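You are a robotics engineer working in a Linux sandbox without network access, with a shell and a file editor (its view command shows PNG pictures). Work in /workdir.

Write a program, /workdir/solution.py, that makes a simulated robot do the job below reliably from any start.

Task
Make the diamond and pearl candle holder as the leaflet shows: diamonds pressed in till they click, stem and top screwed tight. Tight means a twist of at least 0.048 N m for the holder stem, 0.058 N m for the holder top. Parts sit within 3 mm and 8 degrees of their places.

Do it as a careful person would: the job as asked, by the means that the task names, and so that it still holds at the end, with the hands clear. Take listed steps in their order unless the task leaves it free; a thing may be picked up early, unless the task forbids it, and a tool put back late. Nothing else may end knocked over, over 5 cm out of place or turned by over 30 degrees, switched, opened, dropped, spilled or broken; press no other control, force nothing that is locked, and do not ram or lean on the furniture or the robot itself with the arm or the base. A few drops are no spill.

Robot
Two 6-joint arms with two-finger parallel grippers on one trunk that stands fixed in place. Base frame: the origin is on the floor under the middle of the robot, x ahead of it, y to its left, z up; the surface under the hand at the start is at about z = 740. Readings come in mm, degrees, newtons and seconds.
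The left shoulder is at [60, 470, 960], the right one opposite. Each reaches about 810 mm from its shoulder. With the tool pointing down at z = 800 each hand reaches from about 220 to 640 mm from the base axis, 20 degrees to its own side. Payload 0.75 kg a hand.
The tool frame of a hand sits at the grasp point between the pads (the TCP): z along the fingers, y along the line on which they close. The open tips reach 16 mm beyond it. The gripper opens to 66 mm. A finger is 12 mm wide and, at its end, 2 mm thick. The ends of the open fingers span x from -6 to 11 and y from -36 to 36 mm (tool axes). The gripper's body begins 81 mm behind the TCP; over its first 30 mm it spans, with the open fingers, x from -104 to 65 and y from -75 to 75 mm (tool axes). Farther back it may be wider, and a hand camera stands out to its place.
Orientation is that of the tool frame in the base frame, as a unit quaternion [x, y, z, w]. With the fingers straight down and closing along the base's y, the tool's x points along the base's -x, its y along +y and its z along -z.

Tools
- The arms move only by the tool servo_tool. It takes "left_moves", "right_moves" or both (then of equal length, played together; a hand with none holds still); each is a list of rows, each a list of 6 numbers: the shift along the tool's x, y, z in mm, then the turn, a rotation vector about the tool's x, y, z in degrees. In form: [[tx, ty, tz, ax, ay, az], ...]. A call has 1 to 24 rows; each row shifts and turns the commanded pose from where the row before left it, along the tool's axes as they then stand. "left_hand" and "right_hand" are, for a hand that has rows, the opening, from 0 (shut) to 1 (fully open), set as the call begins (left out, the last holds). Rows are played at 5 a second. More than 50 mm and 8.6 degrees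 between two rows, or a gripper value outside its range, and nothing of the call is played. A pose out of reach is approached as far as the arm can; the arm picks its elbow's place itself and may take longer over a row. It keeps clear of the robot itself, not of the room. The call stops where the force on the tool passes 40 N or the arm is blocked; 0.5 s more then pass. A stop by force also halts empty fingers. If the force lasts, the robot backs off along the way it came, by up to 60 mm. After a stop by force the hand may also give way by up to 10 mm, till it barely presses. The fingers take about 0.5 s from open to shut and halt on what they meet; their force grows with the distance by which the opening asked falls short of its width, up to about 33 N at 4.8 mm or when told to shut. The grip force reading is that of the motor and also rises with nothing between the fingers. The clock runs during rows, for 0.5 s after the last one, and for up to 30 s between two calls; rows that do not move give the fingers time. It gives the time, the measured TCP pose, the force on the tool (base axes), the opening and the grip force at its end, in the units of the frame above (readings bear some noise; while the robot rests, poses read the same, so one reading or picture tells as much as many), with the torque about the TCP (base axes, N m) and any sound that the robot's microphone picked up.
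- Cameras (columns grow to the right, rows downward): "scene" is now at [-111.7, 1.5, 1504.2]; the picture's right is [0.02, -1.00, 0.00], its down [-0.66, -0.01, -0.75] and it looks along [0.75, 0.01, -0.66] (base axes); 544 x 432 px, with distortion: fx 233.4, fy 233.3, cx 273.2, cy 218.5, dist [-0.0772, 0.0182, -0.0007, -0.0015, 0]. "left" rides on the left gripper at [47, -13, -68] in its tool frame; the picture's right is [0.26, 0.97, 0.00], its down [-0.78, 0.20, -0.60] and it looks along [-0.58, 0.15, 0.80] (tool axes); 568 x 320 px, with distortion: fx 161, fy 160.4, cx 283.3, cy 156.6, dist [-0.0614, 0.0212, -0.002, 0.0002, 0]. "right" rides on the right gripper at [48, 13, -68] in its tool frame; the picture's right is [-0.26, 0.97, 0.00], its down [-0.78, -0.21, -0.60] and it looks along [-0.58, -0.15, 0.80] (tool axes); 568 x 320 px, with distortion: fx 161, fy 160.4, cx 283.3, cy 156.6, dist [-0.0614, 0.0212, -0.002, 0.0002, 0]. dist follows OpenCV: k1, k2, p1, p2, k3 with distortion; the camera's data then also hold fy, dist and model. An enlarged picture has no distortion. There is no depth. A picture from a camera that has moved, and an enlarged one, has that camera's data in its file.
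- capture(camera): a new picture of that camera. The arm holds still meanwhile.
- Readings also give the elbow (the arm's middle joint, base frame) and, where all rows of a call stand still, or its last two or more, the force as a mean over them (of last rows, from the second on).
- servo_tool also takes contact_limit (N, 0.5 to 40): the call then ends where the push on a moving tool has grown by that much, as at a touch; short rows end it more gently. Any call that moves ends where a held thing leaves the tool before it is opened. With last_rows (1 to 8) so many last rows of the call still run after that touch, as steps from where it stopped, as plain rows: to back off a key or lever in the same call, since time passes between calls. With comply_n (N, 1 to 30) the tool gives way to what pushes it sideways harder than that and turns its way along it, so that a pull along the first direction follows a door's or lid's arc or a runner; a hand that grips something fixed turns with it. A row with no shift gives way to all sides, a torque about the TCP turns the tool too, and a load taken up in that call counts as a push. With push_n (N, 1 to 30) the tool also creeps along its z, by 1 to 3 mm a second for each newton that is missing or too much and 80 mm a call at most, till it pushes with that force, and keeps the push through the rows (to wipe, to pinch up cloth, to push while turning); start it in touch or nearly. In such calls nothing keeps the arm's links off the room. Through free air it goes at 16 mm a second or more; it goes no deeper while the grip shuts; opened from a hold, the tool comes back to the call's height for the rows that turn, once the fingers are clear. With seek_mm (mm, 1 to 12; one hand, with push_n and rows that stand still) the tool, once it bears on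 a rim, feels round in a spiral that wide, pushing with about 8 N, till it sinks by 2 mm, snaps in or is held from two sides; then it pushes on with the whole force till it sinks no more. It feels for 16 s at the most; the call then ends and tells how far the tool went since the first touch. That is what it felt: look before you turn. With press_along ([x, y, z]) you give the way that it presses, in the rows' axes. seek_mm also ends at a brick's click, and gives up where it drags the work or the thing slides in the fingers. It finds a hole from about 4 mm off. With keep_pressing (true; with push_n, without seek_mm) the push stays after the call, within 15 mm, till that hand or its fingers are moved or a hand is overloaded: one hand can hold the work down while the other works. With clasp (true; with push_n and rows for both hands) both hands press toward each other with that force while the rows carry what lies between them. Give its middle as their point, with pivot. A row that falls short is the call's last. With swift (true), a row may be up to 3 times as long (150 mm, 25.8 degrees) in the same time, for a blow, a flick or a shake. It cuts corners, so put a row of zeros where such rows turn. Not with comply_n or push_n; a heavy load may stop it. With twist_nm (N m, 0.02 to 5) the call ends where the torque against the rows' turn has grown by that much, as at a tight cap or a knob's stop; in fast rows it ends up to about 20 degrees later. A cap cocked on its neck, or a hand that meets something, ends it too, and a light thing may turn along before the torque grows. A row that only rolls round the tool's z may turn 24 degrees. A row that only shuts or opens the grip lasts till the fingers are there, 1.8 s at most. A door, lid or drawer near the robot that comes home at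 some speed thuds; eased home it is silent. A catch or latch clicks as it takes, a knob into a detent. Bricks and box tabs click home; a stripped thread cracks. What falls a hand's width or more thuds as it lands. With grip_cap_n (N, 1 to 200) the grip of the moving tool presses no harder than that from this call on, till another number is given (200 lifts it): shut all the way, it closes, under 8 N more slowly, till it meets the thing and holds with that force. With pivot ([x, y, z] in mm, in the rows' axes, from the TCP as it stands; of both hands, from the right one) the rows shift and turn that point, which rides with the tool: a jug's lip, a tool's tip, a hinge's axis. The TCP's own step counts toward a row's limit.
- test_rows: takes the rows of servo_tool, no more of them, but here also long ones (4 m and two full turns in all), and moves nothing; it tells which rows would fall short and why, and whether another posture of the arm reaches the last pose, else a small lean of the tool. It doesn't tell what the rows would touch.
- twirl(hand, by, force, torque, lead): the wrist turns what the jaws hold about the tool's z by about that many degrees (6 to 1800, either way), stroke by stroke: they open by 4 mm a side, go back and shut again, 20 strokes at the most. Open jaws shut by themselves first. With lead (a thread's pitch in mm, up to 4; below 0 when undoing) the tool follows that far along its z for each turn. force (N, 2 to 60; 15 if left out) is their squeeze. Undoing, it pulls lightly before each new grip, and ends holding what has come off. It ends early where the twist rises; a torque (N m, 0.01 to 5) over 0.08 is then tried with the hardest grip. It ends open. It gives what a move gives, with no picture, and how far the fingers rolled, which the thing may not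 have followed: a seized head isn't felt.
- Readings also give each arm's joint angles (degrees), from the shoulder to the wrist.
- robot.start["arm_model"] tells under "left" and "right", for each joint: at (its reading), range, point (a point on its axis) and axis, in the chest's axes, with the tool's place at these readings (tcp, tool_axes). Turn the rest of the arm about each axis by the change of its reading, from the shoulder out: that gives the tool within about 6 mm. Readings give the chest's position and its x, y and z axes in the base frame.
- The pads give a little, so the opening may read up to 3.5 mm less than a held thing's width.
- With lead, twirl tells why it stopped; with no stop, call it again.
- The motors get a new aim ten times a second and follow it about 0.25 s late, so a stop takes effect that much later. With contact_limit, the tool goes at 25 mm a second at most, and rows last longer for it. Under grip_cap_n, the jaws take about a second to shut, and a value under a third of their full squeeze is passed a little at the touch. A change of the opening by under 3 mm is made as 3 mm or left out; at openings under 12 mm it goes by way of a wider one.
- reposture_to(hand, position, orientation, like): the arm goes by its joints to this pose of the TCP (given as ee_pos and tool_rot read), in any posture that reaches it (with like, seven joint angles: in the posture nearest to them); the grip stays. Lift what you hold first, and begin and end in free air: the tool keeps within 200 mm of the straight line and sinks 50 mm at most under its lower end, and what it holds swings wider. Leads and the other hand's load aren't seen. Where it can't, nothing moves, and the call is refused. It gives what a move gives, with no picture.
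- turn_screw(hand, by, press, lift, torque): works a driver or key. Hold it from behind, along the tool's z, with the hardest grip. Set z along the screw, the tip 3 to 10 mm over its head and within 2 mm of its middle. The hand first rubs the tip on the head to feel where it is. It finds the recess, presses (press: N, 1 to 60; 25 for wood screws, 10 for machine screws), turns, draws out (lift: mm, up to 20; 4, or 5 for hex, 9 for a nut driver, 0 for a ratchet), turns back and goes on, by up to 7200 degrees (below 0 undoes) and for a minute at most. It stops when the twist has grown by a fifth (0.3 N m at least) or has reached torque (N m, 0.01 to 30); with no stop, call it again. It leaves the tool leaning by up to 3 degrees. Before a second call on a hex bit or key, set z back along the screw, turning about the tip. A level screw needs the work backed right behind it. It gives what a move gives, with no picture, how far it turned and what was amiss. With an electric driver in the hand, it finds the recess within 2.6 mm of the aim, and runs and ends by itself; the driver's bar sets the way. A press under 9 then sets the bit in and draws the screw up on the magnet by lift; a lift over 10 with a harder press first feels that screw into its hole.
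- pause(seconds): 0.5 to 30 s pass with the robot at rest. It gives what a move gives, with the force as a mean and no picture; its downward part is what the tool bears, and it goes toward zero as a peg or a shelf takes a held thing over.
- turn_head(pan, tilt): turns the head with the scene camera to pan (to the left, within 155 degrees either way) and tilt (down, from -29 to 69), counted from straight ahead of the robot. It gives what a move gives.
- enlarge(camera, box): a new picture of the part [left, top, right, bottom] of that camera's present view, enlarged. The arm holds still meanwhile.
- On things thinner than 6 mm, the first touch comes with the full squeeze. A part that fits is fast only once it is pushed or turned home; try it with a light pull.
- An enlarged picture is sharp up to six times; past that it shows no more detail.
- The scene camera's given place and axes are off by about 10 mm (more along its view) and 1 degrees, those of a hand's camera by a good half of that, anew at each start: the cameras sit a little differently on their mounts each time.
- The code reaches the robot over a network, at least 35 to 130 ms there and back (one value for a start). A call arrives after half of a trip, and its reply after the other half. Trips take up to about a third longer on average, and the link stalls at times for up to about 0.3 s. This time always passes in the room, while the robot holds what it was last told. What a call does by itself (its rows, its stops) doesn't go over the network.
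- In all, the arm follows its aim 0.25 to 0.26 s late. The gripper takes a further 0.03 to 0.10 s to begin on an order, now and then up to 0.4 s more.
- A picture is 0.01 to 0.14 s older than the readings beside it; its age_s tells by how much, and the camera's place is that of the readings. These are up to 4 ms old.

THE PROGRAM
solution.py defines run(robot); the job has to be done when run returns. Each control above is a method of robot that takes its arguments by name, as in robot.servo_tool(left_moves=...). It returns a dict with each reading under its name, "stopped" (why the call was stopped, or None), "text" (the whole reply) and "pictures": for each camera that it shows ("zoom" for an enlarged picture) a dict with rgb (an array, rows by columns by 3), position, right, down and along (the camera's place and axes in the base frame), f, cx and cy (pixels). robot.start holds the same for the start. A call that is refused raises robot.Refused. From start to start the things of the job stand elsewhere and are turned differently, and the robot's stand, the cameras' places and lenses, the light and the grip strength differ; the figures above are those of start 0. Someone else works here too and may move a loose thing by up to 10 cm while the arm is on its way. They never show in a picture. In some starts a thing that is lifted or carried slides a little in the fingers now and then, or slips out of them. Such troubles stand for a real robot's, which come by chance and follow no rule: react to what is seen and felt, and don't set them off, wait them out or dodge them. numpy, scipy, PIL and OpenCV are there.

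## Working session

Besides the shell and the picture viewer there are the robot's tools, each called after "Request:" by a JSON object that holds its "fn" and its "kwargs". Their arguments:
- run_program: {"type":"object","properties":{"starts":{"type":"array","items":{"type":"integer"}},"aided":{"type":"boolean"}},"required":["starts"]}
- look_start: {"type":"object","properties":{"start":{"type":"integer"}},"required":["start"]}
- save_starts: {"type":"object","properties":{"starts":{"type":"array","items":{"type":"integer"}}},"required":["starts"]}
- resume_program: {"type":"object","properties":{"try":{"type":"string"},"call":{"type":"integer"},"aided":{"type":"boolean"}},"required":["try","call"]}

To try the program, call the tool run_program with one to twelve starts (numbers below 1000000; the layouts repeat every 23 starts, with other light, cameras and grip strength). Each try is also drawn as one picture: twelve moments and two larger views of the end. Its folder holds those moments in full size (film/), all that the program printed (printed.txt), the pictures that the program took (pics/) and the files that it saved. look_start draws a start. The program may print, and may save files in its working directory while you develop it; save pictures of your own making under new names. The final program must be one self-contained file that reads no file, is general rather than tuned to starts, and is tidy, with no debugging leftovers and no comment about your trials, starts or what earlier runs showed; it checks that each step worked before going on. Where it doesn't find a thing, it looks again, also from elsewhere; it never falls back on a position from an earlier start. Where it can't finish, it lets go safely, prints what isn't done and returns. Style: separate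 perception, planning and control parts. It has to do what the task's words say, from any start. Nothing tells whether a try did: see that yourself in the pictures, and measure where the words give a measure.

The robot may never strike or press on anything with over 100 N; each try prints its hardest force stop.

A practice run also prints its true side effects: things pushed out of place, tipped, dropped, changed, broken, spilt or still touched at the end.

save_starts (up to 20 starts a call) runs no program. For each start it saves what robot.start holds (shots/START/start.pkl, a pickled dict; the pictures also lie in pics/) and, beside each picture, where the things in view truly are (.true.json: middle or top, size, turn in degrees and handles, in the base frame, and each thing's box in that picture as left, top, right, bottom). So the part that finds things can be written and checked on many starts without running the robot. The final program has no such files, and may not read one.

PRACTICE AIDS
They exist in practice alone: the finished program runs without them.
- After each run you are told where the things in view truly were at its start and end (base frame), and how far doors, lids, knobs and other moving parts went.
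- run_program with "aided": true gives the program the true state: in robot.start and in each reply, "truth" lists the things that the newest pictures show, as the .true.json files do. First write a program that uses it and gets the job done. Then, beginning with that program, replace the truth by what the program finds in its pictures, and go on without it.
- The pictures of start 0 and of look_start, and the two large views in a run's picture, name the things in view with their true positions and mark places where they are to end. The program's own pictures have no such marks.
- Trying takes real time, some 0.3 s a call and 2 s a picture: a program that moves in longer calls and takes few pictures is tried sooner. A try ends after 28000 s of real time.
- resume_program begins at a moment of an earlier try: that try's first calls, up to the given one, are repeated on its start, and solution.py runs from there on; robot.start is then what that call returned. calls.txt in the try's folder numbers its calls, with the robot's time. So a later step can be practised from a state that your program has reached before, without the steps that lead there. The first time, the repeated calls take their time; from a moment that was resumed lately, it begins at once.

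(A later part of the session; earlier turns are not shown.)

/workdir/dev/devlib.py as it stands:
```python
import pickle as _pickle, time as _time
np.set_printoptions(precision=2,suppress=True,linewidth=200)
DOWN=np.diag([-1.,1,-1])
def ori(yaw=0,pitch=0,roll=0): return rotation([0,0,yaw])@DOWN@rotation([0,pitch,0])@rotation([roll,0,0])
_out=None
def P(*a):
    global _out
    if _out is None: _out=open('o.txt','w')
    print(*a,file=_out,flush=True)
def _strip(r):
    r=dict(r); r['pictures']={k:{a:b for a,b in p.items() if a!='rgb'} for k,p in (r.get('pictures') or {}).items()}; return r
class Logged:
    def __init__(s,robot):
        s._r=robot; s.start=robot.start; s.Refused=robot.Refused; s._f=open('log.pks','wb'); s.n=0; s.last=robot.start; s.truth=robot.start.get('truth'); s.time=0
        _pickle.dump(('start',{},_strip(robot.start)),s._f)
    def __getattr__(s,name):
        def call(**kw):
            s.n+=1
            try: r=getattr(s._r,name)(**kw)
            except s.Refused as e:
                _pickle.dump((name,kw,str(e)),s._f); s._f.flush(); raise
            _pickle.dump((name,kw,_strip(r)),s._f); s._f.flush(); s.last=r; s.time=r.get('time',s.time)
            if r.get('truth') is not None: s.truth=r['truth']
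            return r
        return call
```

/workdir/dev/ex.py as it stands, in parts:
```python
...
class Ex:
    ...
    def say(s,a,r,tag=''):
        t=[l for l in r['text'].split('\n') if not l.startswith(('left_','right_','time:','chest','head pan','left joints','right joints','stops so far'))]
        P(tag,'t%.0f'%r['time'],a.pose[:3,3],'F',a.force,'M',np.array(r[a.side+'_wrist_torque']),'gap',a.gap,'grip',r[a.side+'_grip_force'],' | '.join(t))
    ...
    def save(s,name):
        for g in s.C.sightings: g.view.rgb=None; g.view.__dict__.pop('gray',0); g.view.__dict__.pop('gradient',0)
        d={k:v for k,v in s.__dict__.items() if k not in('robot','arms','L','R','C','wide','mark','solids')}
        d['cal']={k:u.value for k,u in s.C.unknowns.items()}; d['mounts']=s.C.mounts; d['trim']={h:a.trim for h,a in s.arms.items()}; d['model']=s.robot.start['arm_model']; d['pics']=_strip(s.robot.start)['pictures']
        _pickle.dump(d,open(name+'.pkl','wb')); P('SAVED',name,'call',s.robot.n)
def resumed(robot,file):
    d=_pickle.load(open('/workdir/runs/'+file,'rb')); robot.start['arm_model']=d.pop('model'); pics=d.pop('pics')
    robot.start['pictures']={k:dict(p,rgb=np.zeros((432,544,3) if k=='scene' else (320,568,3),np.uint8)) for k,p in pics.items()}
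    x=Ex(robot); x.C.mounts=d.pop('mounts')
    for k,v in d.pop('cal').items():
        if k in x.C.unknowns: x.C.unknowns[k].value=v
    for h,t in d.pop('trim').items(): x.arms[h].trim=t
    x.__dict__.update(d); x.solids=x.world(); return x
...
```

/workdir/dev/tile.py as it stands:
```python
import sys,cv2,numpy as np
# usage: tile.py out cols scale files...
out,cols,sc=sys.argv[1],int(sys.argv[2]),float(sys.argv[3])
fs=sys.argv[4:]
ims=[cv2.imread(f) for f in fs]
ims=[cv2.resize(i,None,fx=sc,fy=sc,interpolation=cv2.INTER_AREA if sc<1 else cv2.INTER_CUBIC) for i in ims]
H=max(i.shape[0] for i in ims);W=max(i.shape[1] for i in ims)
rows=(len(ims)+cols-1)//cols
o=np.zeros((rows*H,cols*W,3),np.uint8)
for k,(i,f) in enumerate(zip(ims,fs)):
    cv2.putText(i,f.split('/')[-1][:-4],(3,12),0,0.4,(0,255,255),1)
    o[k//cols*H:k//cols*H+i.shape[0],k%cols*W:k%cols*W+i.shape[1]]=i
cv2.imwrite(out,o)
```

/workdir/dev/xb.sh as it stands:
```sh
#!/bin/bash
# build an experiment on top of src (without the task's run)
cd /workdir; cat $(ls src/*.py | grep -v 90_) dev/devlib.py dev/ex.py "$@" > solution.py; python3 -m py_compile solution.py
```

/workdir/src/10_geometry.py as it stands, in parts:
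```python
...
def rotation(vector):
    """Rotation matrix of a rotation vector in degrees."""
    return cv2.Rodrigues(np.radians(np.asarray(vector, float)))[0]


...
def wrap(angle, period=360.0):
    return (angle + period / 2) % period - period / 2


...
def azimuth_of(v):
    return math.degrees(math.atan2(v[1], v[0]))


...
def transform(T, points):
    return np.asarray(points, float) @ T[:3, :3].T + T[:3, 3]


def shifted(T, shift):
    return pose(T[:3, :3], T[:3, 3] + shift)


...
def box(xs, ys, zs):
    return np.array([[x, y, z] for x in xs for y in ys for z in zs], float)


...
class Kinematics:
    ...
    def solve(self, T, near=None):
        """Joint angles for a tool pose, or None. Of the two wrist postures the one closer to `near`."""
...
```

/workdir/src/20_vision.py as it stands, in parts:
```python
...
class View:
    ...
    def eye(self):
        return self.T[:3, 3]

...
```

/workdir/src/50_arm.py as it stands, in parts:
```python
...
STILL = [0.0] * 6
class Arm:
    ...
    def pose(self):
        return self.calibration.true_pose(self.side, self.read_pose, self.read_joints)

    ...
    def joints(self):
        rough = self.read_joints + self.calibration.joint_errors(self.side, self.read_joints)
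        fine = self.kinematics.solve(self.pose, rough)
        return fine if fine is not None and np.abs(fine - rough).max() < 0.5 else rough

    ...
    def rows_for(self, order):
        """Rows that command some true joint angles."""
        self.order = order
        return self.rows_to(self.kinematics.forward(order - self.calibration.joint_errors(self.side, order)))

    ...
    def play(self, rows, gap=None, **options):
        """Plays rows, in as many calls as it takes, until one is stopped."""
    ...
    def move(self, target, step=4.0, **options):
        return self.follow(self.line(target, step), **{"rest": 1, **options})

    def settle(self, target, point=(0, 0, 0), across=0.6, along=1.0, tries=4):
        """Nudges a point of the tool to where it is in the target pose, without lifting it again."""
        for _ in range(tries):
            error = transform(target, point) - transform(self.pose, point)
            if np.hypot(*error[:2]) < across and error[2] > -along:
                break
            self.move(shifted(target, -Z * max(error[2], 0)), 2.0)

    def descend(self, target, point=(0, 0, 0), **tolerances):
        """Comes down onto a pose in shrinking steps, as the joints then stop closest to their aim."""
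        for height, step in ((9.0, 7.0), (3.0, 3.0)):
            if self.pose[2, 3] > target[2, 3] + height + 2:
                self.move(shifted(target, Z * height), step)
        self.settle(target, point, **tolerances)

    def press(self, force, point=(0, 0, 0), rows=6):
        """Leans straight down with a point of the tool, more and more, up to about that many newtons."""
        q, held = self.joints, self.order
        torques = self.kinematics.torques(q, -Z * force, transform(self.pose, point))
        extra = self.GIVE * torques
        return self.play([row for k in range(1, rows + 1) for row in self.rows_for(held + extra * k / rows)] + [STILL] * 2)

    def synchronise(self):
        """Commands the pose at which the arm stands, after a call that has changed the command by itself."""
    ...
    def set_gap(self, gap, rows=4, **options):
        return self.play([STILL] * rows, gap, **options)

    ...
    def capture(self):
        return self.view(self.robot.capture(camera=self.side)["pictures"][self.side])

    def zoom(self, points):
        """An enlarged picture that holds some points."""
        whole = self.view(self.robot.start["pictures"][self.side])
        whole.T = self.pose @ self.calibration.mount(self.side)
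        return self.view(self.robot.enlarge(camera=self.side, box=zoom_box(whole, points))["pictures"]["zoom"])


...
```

```bash
cd /workdir
python3 - <<'E'
s=open('src/50_arm.py').read()
a=s.index('    def settle('); b=s.index('    def press(')
s=s[:a]+'''    def descend(self, target, point=(0, 0, 0), across=1.1, along=1.4, tries=3):
        """Comes down onto a pose, slowly at the end, and tries again while a point of the tool is too far off."""
        if self.pose[2, 3] > target[2, 3] + 12:
            self.move(shifted(target, Z * 7), 7.0)
        for _ in range(tries):
            reply = self.move(target, 3.0)
            error = transform(target, point) - transform(self.pose, point)
            if reply["stopped"] or (np.hypot(*error[:2]) < across and abs(error[2]) < along):
                break
        return reply

    def spin(self, angle, step=24.0, **options):
        """Turns the last joint alone."""
        if self.command is None:
            self.synchronise()
        count = math.ceil(abs(angle) / step)
        turn = round(angle / count, 1)
        self.command = self.command @ pose(rotation([0, 0, turn * count]))
        self.order = self.order + np.eye(6)[5] * turn * count * self.kinematics.signs[5]
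        return self.play([[0.0] * 5 + [turn]] * count, **options)

'''+s[b:]
s=s.replace('''    def press(self, force, point=(0, 0, 0), rows=6):
        """Leans straight down with a point of the tool, more and more, up to about that many newtons."""
        q, held = self.joints, self.order
        torques = self.kinematics.torques(q, -Z * force, transform(self.pose, point))
        extra = self.GIVE * torques
        return self.play([row for k in range(1, rows + 1) for row in self.rows_for(held + extra * k / rows)] + [STILL] * 2)
''','''    def press(self, force, point=(0, 0, 0), rows=6, rest=2, **options):
        """Leans straight down with a point of the tool, harder by about that many newtons."""
        held = self.order
        extra = self.GIVE * self.kinematics.torques(self.joints, -Z * force, transform(self.pose, point))
        ramp = [row for k in range(1, rows + 1) for row in self.rows_for(held + extra * k / rows)]
        return self.play(ramp + [STILL] * rest, **options)
''')
open('src/50_arm.py','w').write(s)
E
cat > dev/e14.py <<'E'
def run(robot):
    x=resumed(robot,'018_start3/s4.pkl'); r=x.robot; L,R=x.L,x.R; F=x.F; L.trim*=0
    def yaws():
        r.capture(camera='scene'); t={u['name']:u for u in r.truth}; s,f=t['holder stem'],t['holder foot']; return 'stem',s['centre'],s['yaw'],s['tilt'],s['foot_top_z'],'foot',f['centre'],f['yaw'],f['tilt']
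    L.synchronise(); L.set_gap(16); P(*yaws()); P(L.joints)
    T=L.pose; c=transform(T,[5.9,0,0]); T=pose(ori(azimuth_of(-T[:3,0])),[c[0],c[1],822]); L.descend(T); P(*yaws()); L.zoom(transform(T,box((-12,12),(-12,12),(-25,75))))
    for stroke in range(4):
        L.spin(-160*L.kinematics.signs[5]*L.kinematics.signs[5]-L.joints[5]*L.kinematics.signs[5]); P('back',L.joints,L.pose[:3,3])
        x.say(L,L.set_gap(0,4),'shut'); x.say(L,L.press(7,rows=2,rest=1),'press'); P(*yaws())
        for k in range(8):
            rep=L.spin(40,10); x.say(L,rep,'%.1f'%(L.order[5]-L.joints[5])); P('    ',*yaws())
        L.press(-7,rows=1,rest=0); L.set_gap(16,3)
        x.save('s%d'%(6+stroke))
E
dev/xb.sh dev/e14.py
```

```text
(no output)
```

Request:
{"fn": "resume_program", "kwargs": {"try": "018_start3", "call": 162, "aided": true}}

```text
start 3: the program ran to its end; ended at 343 s after 97 calls; force stops 0; side effects: ch stem is still touched; picture: runs/020_start3/film.png
truly, at the start (base frame, mm): holder foot middle [469.0, -4.0, 749.0], turned -172.0 degrees; large white pearl middle [493.0, -123.0, 762.0], turned -108.0 degrees; large pink pearl middle [587.0, -206.0, 762.0], turned -138.0 degrees; large white pearl middle [483.0, -356.0, 750.0], turned 44.0 degrees; pearl band middle [584.0, -313.0, 755.0], turned 134.0 degrees; votive candle middle [506.0, -267.0, 779.0], turned 104.0 degrees; large diamond middle [599.0, 356.0, 749.0], turned -87.0 degrees; large diamond middle [465.0, 220.0, 761.0], turned -90.0 degrees; large diamond middle [465.0, 168.0, 761.0], turned -90.0 degrees; large diamond middle [457.0, 335.0, 749.0], turned 53.0 degrees; large diamond middle [626.0, 168.0, 753.0], turned -34.0 degrees; large diamond middle [515.0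, 168.0, 761.0], turned -90.0 degrees; holder stem middle [575.0, 220.0, 793.0], turned -90.0 degrees; holder top middle [520.0, 107.0, 764.0], turned -113.0 degrees; pearl stand middle [535.0, -203.0, 750.0], turned -85.0 degrees; diamond stand middle [520.0, 220.0, 747.0], turned -90.0 degrees
truly, at the end (base frame, mm): holder foot middle [327.0, -1.0, 749.0], turned -179.0 degrees; large white pearl middle [493.0, -123.0, 762.0], turned -108.0 degrees; large pink pearl middle [587.0, -206.0, 762.0], turned -138.0 degrees; large white pearl middle [483.0, -356.0, 750.0], turned 44.0 degrees; pearl band middle [584.0, -313.0, 755.0], turned 134.0 degrees; votive candle middle [506.0, -267.0, 779.0], turned 104.0 degrees; large diamond middle [342.0, 26.0, 763.0], turned -168.0 degrees; large diamond middle [311.0, 25.0, 764.0], turned -158.0 degrees; large diamond middle [457.0, 335.0, 749.0], turned 53.0 degrees; large diamond middle [626.0, 168.0, 753.0], turned -34.0 degrees; large diamond middle [515.0, 168.0, 761.0], turned -90.0 degrees; holder stem middle [327.0, -1.0, 794.0], turned 170.0 degrees; holder top middle [520.0, 107.0, 764.0], turned -113.0 degrees; diamond stand middle [520.0, 220.0, 747.0], turned -90.0 degrees; pearl stand middle [535.0, -203.0, 750.0], turned -85.0 degrees; candle holder leaflet middle [771.0, 28.0, 873.0], turned -86.0 degrees
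```

```bash
cd /workdir && sed 's/\.0\b//g; s/gap.*grip [0-9.]*//' runs/020*/o.txt | paste -sd' ' | sed 's/ \(-\?[0-9.]* t[0-9]\|back\|shut\|press\)/\n\1/g; s/  */ /g' | cut -c1-220
```

```text
stem [336, 0, 798] -132 0 [753, 843] foot [336, 0, 749] -125 0 [ 59.14 46.34 62.96 -0.08 70.83 129.08] stem [336, 0, 798] -132 0 [753, 843] foot [336, 0, 749] -125 0
back [ 59.75 47.03 62.24 -0.18 70.62 159.74] [334.45 0.65 822.18]
shut t263 [335.05 1.65 822.88] F [ 0.91 -1.28 -0.88] M [-0.06 -0.1 -0.04] 
press t264 [335.15 1.54 822.38] F [ 6.9 -10.5 4. ] M [0.26 0.21 0.03] stem [336, 1, 798] -131 0 [753, 843] foot [336, 1, 749] -125 0
-0.1 t266 [335.85 2.35 822.28] F [ 0.9 -0.5 0.1] M [-0.08 0. -0.01] stem [336, 1, 798] -171 0 [753, 843] foot [336, 1, 749] -125 0
-0.2 t267 [336.15 2.16 822.28] F [ 3.2 -5.3 0.3] M [0.09 0.01 0.02] stem [336, 2, 798] 149 0 [753, 843] foot [336, 1, 749] -124 0
-0.1 t269 [333.74 2.15 822.28] F [ 2.4 -2.1 0.1] M [0.22 0.18 0.03] stem [333, 3, 798] 109 0 [753, 842] foot [333, 3, 749] -136 0
-0.2 t270 [332.35 1.54 821.99] F [ 0.8 -1.3 0. ] M [0.3 0.01 0.02] stem [332, 3, 798] 69 0 [753, 842] foot [332, 3, 749] -138 0
-0.5 t272 [331.84 1.34 821.68] F [ 3.3 -6.1 3.8] M [0.26 0.22 0.07] stem [332, 3, 797] 29 0 [753, 842] foot [332, 3, 749] -138 0
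-0.5 t273 [332.24 1.64 821.59] F [ 2.1 -4.7 1.3] M [0.26 0.17 0.04] stem [333, 3, 797] -10 0 [753, 842] foot [333, 3, 749] -141 0
-0.2 t275 [332.33 2.04 821.48] F [ 1.5 -3.4 -0.5] M [0.19 0.11 0.04] stem [334, 2, 797] -50 0 [752, 842] foot [334, 2, 749] -143 0
-0.2 t276 [332.74 2.63 821.59] F [-2.7 4.7 -0.2] M [ 0.11 -0.13 0.01] stem [334, 2, 797] -90 0 [752, 842] foot [334, 2, 749] -143 0 SAVED s6 call 30
back [ 59.75 46.69 62.59 -0.03 70.3 158.96] [334.06 0.35 823.69]
shut t284 [333.87 0.15 823.8 ] F [ 3.45 -6.66 -0.44] M [-0.01 -0.05 -0.03] 
press t285 [333.87 0.25 823.79] F [ 2.8 -4.2 0.6] M [-0.09 -0.09 0.04] stem [334, 2, 797] -90 0 [752, 842] foot [334, 2, 749] -143 0
-0.1 t287 [332.35 0.94 823.69] F [-1.8 4.1 0.7] M [-0.03 -0.09 -0.03] stem [334, 3, 797] -130 0 [752, 842] foot [334, 3, 749] -143 0
-0.5 t288 [332.45 1.45 823.49] F [ 0.9 -2.2 4.7] M [-0.15 0.1 0.03] stem [335, 2, 797] -169 0 [752, 841] foot [335, 2, 749] -144 0
-0.2 t290 [332.83 2.45 823.27] F [-5.6 11.1 0.4] M [-0.21 -0.18 -0.02] stem [335, 2, 797] 151 0 [752, 841] foot [335, 2, 749] -144 0
-0.6 t291 [333.44 2.45 823.28] F [ 2.9 -3. 0.9] M [0.33 0.2 0.03] stem [335, 1, 796] 111 0 [752, 841] foot [335, 1, 749] -143 0
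-0 t293 [333.74 2.84 823.19] F [ 2.2 -1.8 -0.2] M [0.33 0.02 0.01] stem [334, 1, 796] 71 0 [752, 841] foot [334, 1, 749] -147 0
-0.2 t295 [333.64 2.95 823.07] F [-0.8 2.9 0.2] M [0.16 0.17 0.01] stem [333, 2, 796] 31 0 [751, 841] foot [333, 2, 749] -156 0
-0.6 t296 [333.14 2.35 822.97] F [-2. 2.7 0. ] M [0.19 0.21 0.08] stem [332, 2, 796] -9 0 [751, 841] foot [332, 2, 749] -158 0
-0.5 t298 [332.54 1.35 822.57] F [-1.6 3.2 -0.4] M [-0.04 0.06 0.02] stem [331, 3, 796] -49 0 [751, 841] foot [331, 3, 749] -159 0 SAVED s7 call 52
back [ 59.74 46.72 62.3 -0.15 70.6 159.47] [334.66 0.26 824.78]
shut t305 [331.58 -0.95 824.81] F [ 4.6 -8.18 -0.36] M [0.13 0.11 0. ] 
press t306 [331.05 -0.15 823.99] F [ 4.3 -9.2 4. ] M [ 0.18 0.22 -0.01] stem [331, 2, 796] -48 0 [751, 841] foot [331, 2, 749] -159 0
-0.5 t308 [330.05 0.05 823.69] F [ 2.2 -6.7 4.1] M [0.01 0.11 0.05] stem [331, 2, 796] -87 0 [751, 840] foot [331, 2, 749] -159 0
-0.6 t309 [330.45 0.46 823.58] F [ 1.4 -2.6 3.8] M [-0.08 0.16 0.02] stem [332, 1, 796] -127 0 [751, 840] foot [332, 1, 749] -160 0
-0.7 t311 [331.15 1.06 823.58] F [-3.8 5.9 0.5] M [-0.11 0.09 0.01] stem [333, 1, 795] -167 0 [751, 840] foot [333, 1, 749] -161 0
-0.3 t312 [331.94 2.06 823.37] F [-7.4 11.1 0.6] M [-0.27 -0.2 -0.02] stem [333, 1, 795] 152 0 [751, 840] foot [333, 1, 749] -161 0
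-0.2 t314 [332.44 2.35 823.28] F [-7.1 10.6 0.4] M [-0.16 -0.19 0. ] stem [333, 1, 795] 112 0 [751, 840] foot [332, 1, 749] -162 0
-0.5 t315 [332.65 1.75 823.18] F [-3.2 3.4 -0.3] M [0.06 0.26 0.05] stem [332, 1, 795] 72 0 [750, 840] foot [332, 1, 749] -163 0
-0.4 t317 [332.05 1.36 823.18] F [-3.8 4.1 -0.8] M [-0.02 -0.11 0.02] stem [331, 1, 795] 32 0 [750, 840] foot [331, 1, 749] -164 0
-0.4 t318 [331.26 0.16 822.99] F [ 2.4 -6.3 0.2] M [0.34 0.25 0.05] stem [330, 1, 795] -8 0 [750, 840] foot [330, 1, 749] -165 0 SAVED s8 call 74
back [ 59.87 46.59 62.27 -0.03 70.72 158.68] [333.27 -0.63 826.18]
shut t326 [331.76 -1.25 825.99] F [ 3.63 -6.99 -0.43] M [ 0.19 0.09 -0.05] 
press t327 [331.26 -1.36 825.6 ] F [ 1.2 -3.9 3.2] M [ 0.03 -0.08 -0.05] stem [331, 2, 795] -7 0 [750, 840] foot [331, 2, 749] -164 0
-0.7 t329 [329.24 -1.16 825.49] F [-2.9 2.2 1.8] M [-0.3 0.03 0.05] stem [331, 2, 795] -47 0 [750, 839] foot [331, 2, 749] -164 0
-0.8 t330 [328.84 0.15 825.49] F [-2.6 4. 4.3] M [-0.25 -0.01 0.07] stem [332, 2, 795] -87 0 [750, 839] foot [332, 2, 749] -165 0
-0.7 t332 [330.36 0.95 825.39] F [-2.3 2.8 2.6] M [0.02 0.22 0.07] stem [334, 0, 794] -127 0 [750, 839] foot [334, 0, 749] -166 0
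-0.2 t334 [332.34 1.94 825.08] F [-2.7 3.7 2.6] M [ 0.21 -0.06 0.02] stem [334, -1, 794] -167 0 [750, 839] foot [334, -1, 749] -166 0
-0 t335 [334.92 4.14 824.87] F [-1.9 5.6 1. ] M [0.31 0.08 0.02] stem [334, -1, 794] -177 0 [750, 839] foot [334, -1, 749] -166 0
-0.3 t337 [334.44 2.36 825.16] F [-3.1 6.3 -0.1] M [0.04 0.01 0.06] stem [329, -2, 794] 174 0 [750, 839] foot [329, -2, 749] -176 0
-1.2 t339 [341.85 3.97 825.95] F [-2.3 6.2 -2.3] M [-0.22 -0.08 0.02] stopped in row 4 (left hand): the held thing left the tool; the commanded pose is now the measured one stem [327, -1, 794] 170 0 [750, 839] foot [327,
-0.5 t341 [344.77 4.28 827.36] F [ 1.9 -2.9 0.2] M [ 0. -0.01 0.05] stem [326, 1, 797] 170 3 [751, 842] foot [327, -1, 751] -179 3 SAVED s9 call 97
```

```bash
cd /workdir
cat > dev/e15.py <<'E'
def run(robot):
    x=resumed(robot,'020_start3/s8.pkl'); r=x.robot; L,R=x.L,x.R; F=x.F
    def yaws():
        r.capture(camera='scene'); t={u['name']:u for u in r.truth}; s,f=t['holder stem'],t['holder foot']; return 'stem',s['centre'],s['yaw'],s['tilt'],s['foot_top_z'],'foot',f['centre'],f['yaw'],f['tilt'],'rel',wrap(s['yaw']-f['yaw'])
    def about(angle,step,**o):
        T=L.pose; c=transform(T,[X0,0,0]); path=[L.kinematics.solve(pose(T[:3,:3]@rotation([0,0,a]),c)@pose(position=[-X0,0,0]),L.joints) for a in np.linspace(0,angle,int(abs(angle)/step)+1)[1:]]
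        off=L.order-L.joints; return L.play([w for q in path for w in L.rows_for(q+off)],**o)
    X0=3.5
    L.synchronise(); L.set_gap(18); P(*yaws())
    for tw in(.04,.04,.06,.08,.1,.13,.16,.2,.3):
        s=[u for u in r.truth if u['name']=='holder stem'][0]['centre']; L.spin(-150-L.joints[5]*L.kinematics.signs[5]); Rr=ori(azimuth_of(-L.pose[:3,0])); T=pose(Rr,np.array([s[0]+.5,s[1],815])-Rr@[X0,0,0]); L.descend(T)
        x.say(L,L.set_gap(0,4),'shut'); L.press(12,rows=2,rest=1); a=L.joints[5]
        rep=about(170 if tw<.05 else 45,7.5 if tw<.05 else 2.5,twist_nm=tw); x.say(L,rep,'tw %.2f turned %.0f'%(tw,a-L.joints[5])); P('    ',*yaws())
        if L.command is None: L.synchronise()
        else: L.press(-12,rows=1,rest=0)
        L.set_gap(18,3); P('    ',*yaws())
    x.save('s9')
E
dev/xb.sh dev/e15.py
```

```text
(no output)
```

Request:
{"fn": "resume_program", "kwargs": {"try": "020_start3", "call": 236, "aided": true}}

```text
start 3: the program ran to its end; ended at 454 s after 93 calls; force stops 0; side effects: none; picture: runs/021_start3/film.png
truly, at the start (base frame, mm): holder foot middle [469.0, -4.0, 749.0], turned -172.0 degrees; large white pearl middle [493.0, -123.0, 762.0], turned -108.0 degrees; large pink pearl middle [587.0, -206.0, 762.0], turned -138.0 degrees; large white pearl middle [483.0, -356.0, 750.0], turned 44.0 degrees; pearl band middle [584.0, -313.0, 755.0], turned 134.0 degrees; votive candle middle [506.0, -267.0, 779.0], turned 104.0 degrees; large diamond middle [599.0, 356.0, 749.0], turned -87.0 degrees; large diamond middle [465.0, 220.0, 761.0], turned -90.0 degrees; large diamond middle [465.0, 168.0, 761.0], turned -90.0 degrees; large diamond middle [457.0, 335.0, 749.0], turned 53.0 degrees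; large diamond middle [626.0, 168.0, 753.0], turned -34.0 degrees; large diamond middle [515.0, 168.0, 761.0], turned -90.0 degrees; holder stem middle [575.0, 220.0, 793.0], turned -90.0 degrees; holder top middle [520.0, 107.0, 764.0], turned -113.0 degrees; pearl stand middle [535.0, -203.0, 750.0], turned -85.0 degrees; diamond stand middle [520.0, 220.0, 747.0], turned -90.0 degrees
truly, at the end (base frame, mm): holder foot middle [330.0, 4.0, 749.0], turned -179.0 degrees; large white pearl middle [493.0, -123.0, 762.0], turned -108.0 degrees; large pink pearl middle [587.0, -206.0, 762.0], turned -138.0 degrees; large white pearl middle [483.0, -356.0, 750.0], turned 44.0 degrees; pearl band middle [584.0, -313.0, 755.0], turned 134.0 degrees; votive candle middle [506.0, -267.0, 779.0], turned 104.0 degrees; large diamond middle [599.0, 356.0, 749.0], turned -87.0 degrees; large diamond middle [345.0, 31.0, 763.0], turned -168.0 degrees; large diamond middle [314.0, 30.0, 764.0], turned -151.0 degrees; large diamond middle [457.0, 335.0, 749.0], turned 53.0 degrees; large diamond middle [626.0, 168.0, 753.0], turned -34.0 degrees; large diamond middle [515.0, 168.0, 761.0], turned -90.0 degrees; holder stem middle [330.0, 4.0, 794.0], turned 160.0 degrees; holder top middle [520.0, 107.0, 764.0], turned -113.0 degrees; diamond stand middle [520.0, 220.0, 747.0], turned -90.0 degrees; pearl stand middle [535.0, -203.0, 750.0], turned -85.0 degrees
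```

```bash
cd /workdir && sed 's/\.0\b//g' runs/021*/o.txt | cut -c1-300
```

```text
stem [331, 2, 795] -8 0 [750, 840] foot [331, 2, 749] -165 0 rel 157
shut t331 [330.98   5.96 815.22] F [ 5.18 -9.37 -1.6 ] M [0.17 0.2  0.03] gap 6.7 grip 33 
tw 0.04 turned 169 t339 [330.18   1.03 814.32] F [-7.6 11.5  0.6] M [-0.15 -0.32  0.06] gap 6.7 grip 32.9 
     stem [330, 5, 794] -177 0 [750, 839] foot [330, 5, 749] -169 0 rel -8
     stem [331, 3, 794] -178 0 [750, 839] foot [331, 3, 749] -170 0 rel -8
shut t347 [332.26   6.37 814.69] F [ 3.72 -7.33 -0.93] M [-0.14 -0.11 -0.01] gap 6.7 grip 33.1 
tw 0.04 turned 11 t349 [332.66   7.85 814.31] F [-3.1  5.8 -0.2] M [-0.26 -0.17 -0.09] gap 6.7 grip 33.1 stopped in row 3 (left hand): the torque grew by the amount asked; the commanded pose is now the measured one
     stem [332, 4, 794] -180 0 [750, 839] foot [332, 4, 749] -170 0 rel -10
     stem [332, 4, 794] -180 0 [750, 839] foot [332, 4, 749] -170 0 rel -10
shut t355 [332.06   7.74 815.22] F [ 3.02 -5.19 -1.62] M [0.11 0.12 0.03] gap 6.7 grip 33.1 
tw 0.06 turned 8 t359 [332.87   7.36 814.81] F [-2.1  3.9 -0.2] M [-0.25 -0.2  -0.06] gap 6.7 grip 32.9 stopped in row 4 (left hand): the torque grew by the amount asked; the commanded pose is now the measured one
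     stem [333, 3, 794] 179 0 [750, 839] foot [333, 3, 749] -170 0 rel -11
     stem [333, 3, 794] 179 0 [750, 839] foot [333, 3, 749] -170 0 rel -11
shut t365 [332.45   6.35 815.9 ] F [-6.92 11.09  1.38] M [-0.38 -0.14  0.  ] gap 6.7 grip 33.3 
tw 0.08 turned 45 t374 [334.66   5.14 814.01] F [-3.7  4.9 11.8] M [ 0.01 -0.03  0.06] gap 6.7 grip 33.4 
     stem [333, 3, 794] 177 0 [749, 839] foot [333, 3, 749] -170 0 rel -13
     stem [333, 3, 794] 177 0 [750, 839] foot [333, 3, 749] -170 0 rel -13
shut t380 [331.96   6.25 816.21] F [ 3.26 -5.39 -0.89] M [-0.15 -0.14  0.02] gap 6.7 grip 33.3 
tw 0.10 turned 45 t389 [334.37   7.55 815.92] F [0.8 0.3 2.2] M [0.18 0.2  0.16] gap 6.7 grip 32.9 
     stem [331, 4, 794] 172 0 [749, 839] foot [331, 4, 749] -172 0 rel -16
     stem [331, 4, 794] 171 0 [750, 839] foot [331, 4, 749] -172 0 rel -17
shut t398 [331.05   6.08 818.08] F [  6.82 -12.04  -0.31] M [0.22 0.21 0.01] gap 6.7 grip 33 
tw 0.13 turned 44 t407 [331.94   7.36 817.49] F [ 0.2 -0.9  3.7] M [0.22 0.25 0.14] gap 6.7 grip 33.1 
     stem [330, 5, 794] 167 0 [749, 839] foot [330, 5, 749] -174 0 rel -19
     stem [329, 5, 794] 166 0 [750, 839] foot [329, 5, 749] -175 0 rel -19
shut t415 [329.06   6.88 813.89] F [ 1.65 -2.86 -2.09] M [-0.07  0.01 -0.02] gap 6.7 grip 32.7 
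tw 0.16 turned 45 t423 [330.47   8.27 813.51] F [-4.4  8.1  0. ] M [-0.15 -0.17  0.06] gap 6.7 grip 32.8 
     stem [328, 5, 794] 160 0 [749, 839] foot [328, 5, 749] -178 0 rel -22
     stem [329, 3, 794] 160 0 [749, 839] foot [329, 3, 749] -179 0 rel -21
shut t431 [329.88   5.75 815.62] F [-6.21 10.32  1.04] M [-0.14 -0.14  0.03] gap 6.7 grip 33.6 
tw 0.20 turned 45 t437 [332.28   4.85 813.92] F [-4.3  9.1 10.9] M [-0.2  -0.14  0.11] gap 6.7 grip 33.3 
     stem [330, 3, 794] 160 0 [749, 839] foot [330, 3, 749] -178 0 rel -22
     stem [330, 3, 794] 160 0 [749, 839] foot [330, 3, 749] -178 0 rel -22
shut t445 [329.97   5.85 812.22] F [-4.48  8.25  0.14] M [-0.23 -0.23 -0.04] gap 6.7 grip 32.2 
tw 0.30 turned 45 t451 [332.48   5.15 810.62] F [-1.4  1.8 10.4] M [0.03 0.17 0.11] gap 6.7 grip 33.1 
     stem [330, 3, 794] 160 0 [749, 839] foot [330, 3, 749] -178 0 rel -22
     stem [330, 4, 794] 160 0 [749, 839] foot [330, 4, 749] -179 0 rel -21
SAVED s9 call 93
```

```bash
cd /workdir
P=runs/004_start0/pics; python3 dev/tile.py /tmp/t.png 3 0.95 $P/011_zoom.png $P/014_zoom.png $P/018_zoom.png $P/022_zoom.png $P/029_zoom.png $P/033_zoom.png $P/036_zoom.png $P/040_zoom.png $P/008_zoom.png
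```

```text
(no output)
```

View /tmp/t.png

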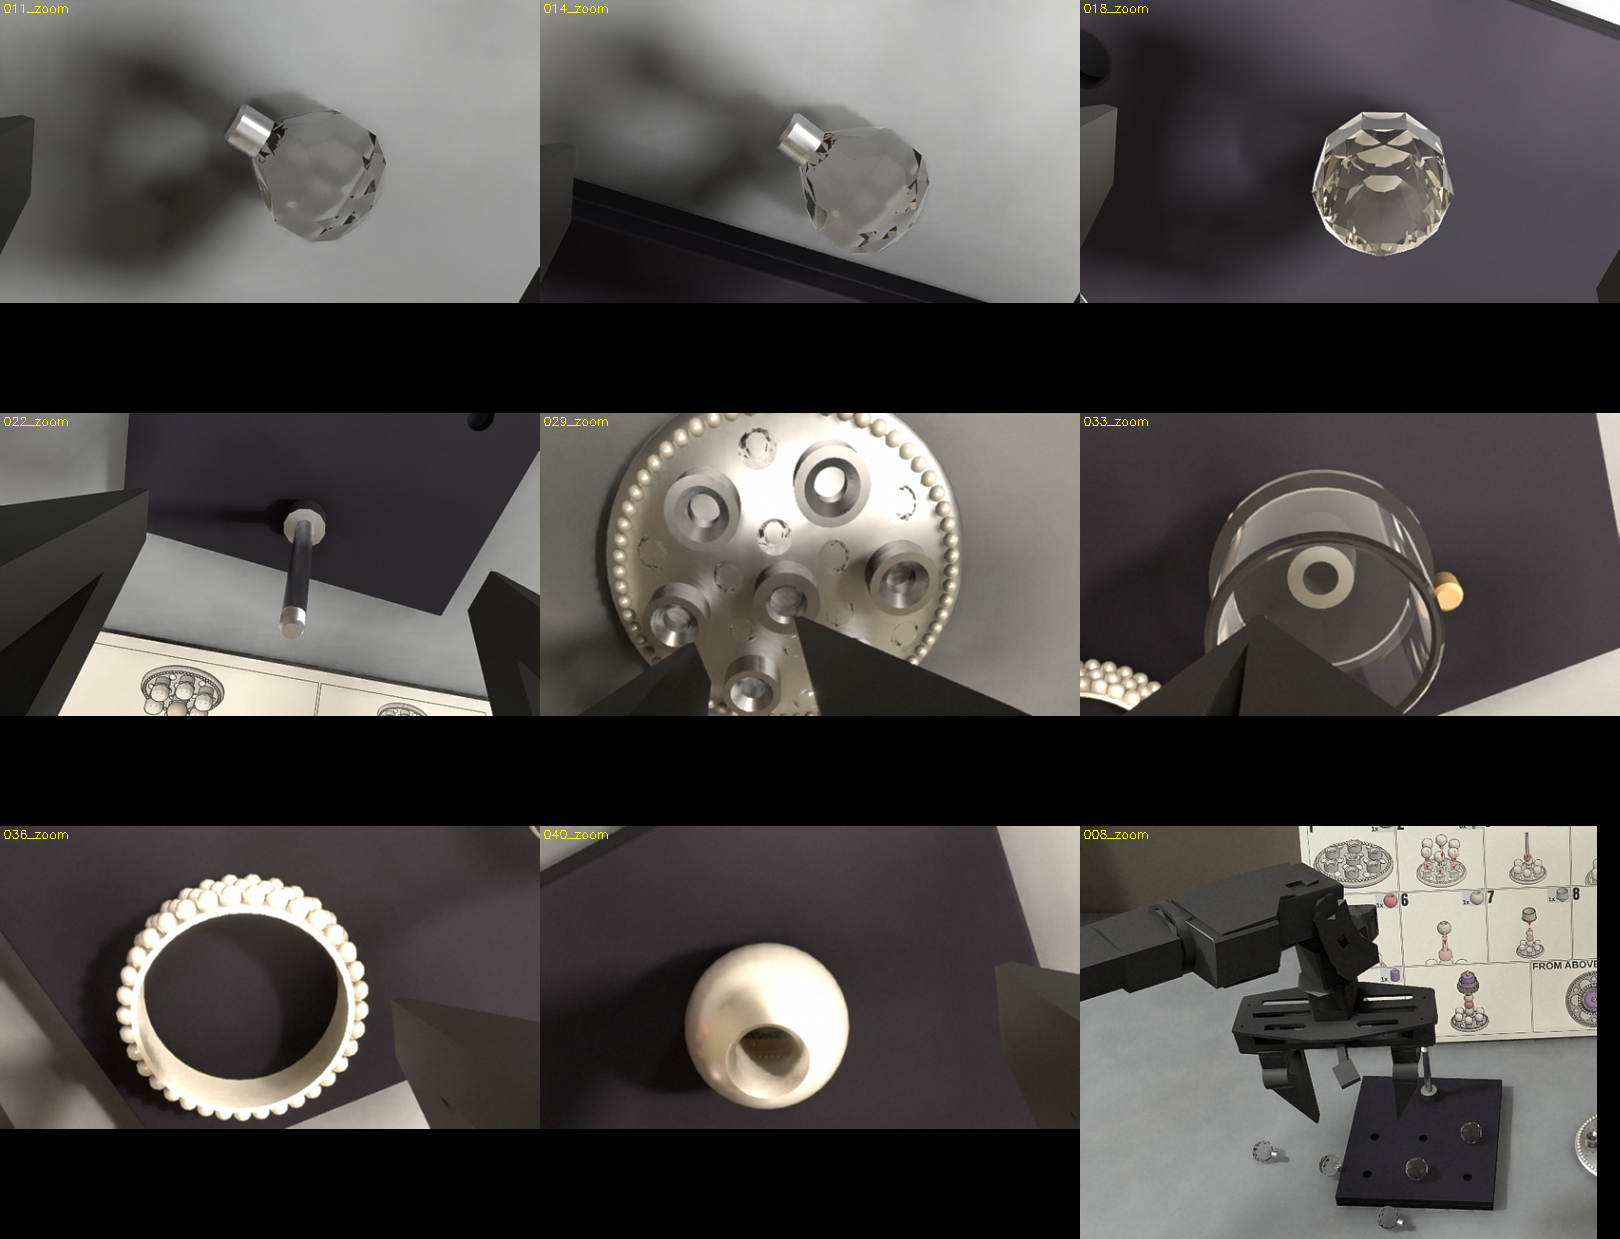

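```bash
cd /workdir; ls; ls src dev; wc -l src/* dev/*
```

```text
__pycache__
dev
pics
runs
shots
solution.py
src
start0
dev:
cam.py
devlib.py
e1.py
e10.py
e11.py
e12.py
e13.py
e14.py
e15.py
e2.py
e3.py
e4.py
e5.py
e6.py
e7.py
e8.py
e9.py
ex.py
fit2.py
fit3.py
fit4.py
fit5.py
fitcal.py
kin.py
lib.py
mk.sh
servo.py
t1.py
t2.py
t3.py
t4.py
t5.py
t6.py
tile.py
xb.sh
xlib.py

src:
00_head.py
10_geometry.py
15_hand.py
20_vision.py
25_calibration.py
40_routes.py
50_arm.py
    15 src/00_head.py
   181 src/10_geometry.py
    54 src/15_hand.py
   274 src/20_vision.py
   138 src/25_calibration.py
   118 src/40_routes.py
   177 src/50_arm.py
    16 dev/cam.py
    25 dev/devlib.py
    28 dev/e1.py
    31 dev/e10.py
    14 dev/e11.py
    20 dev/e12.py
    13 dev/e13.py
    13 dev/e14.py
    17 dev/e15.py
    27 dev/e2.py
    22 dev/e3.py
    36 dev/e4.py
    20 dev/e5.py
    17 dev/e6.py
    30 dev/e7.py
    20 dev/e8.py
    23 dev/e9.py
    98 dev/ex.py
    28 dev/fit2.py
    27 dev/fit3.py
    24 dev/fit4.py
    30 dev/fit5.py
    54 dev/fitcal.py
    30 dev/kin.py
    83 dev/lib.py
     2 dev/mk.sh
    31 dev/servo.py
    20 dev/t1.py
    37 dev/t2.py
    10 dev/t3.py
    34 dev/t4.py
    13 dev/t5.py
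     4 dev/t6.py
    13 dev/tile.py
     3 dev/xb.sh
    48 dev/xlib.py
  1918 total
```

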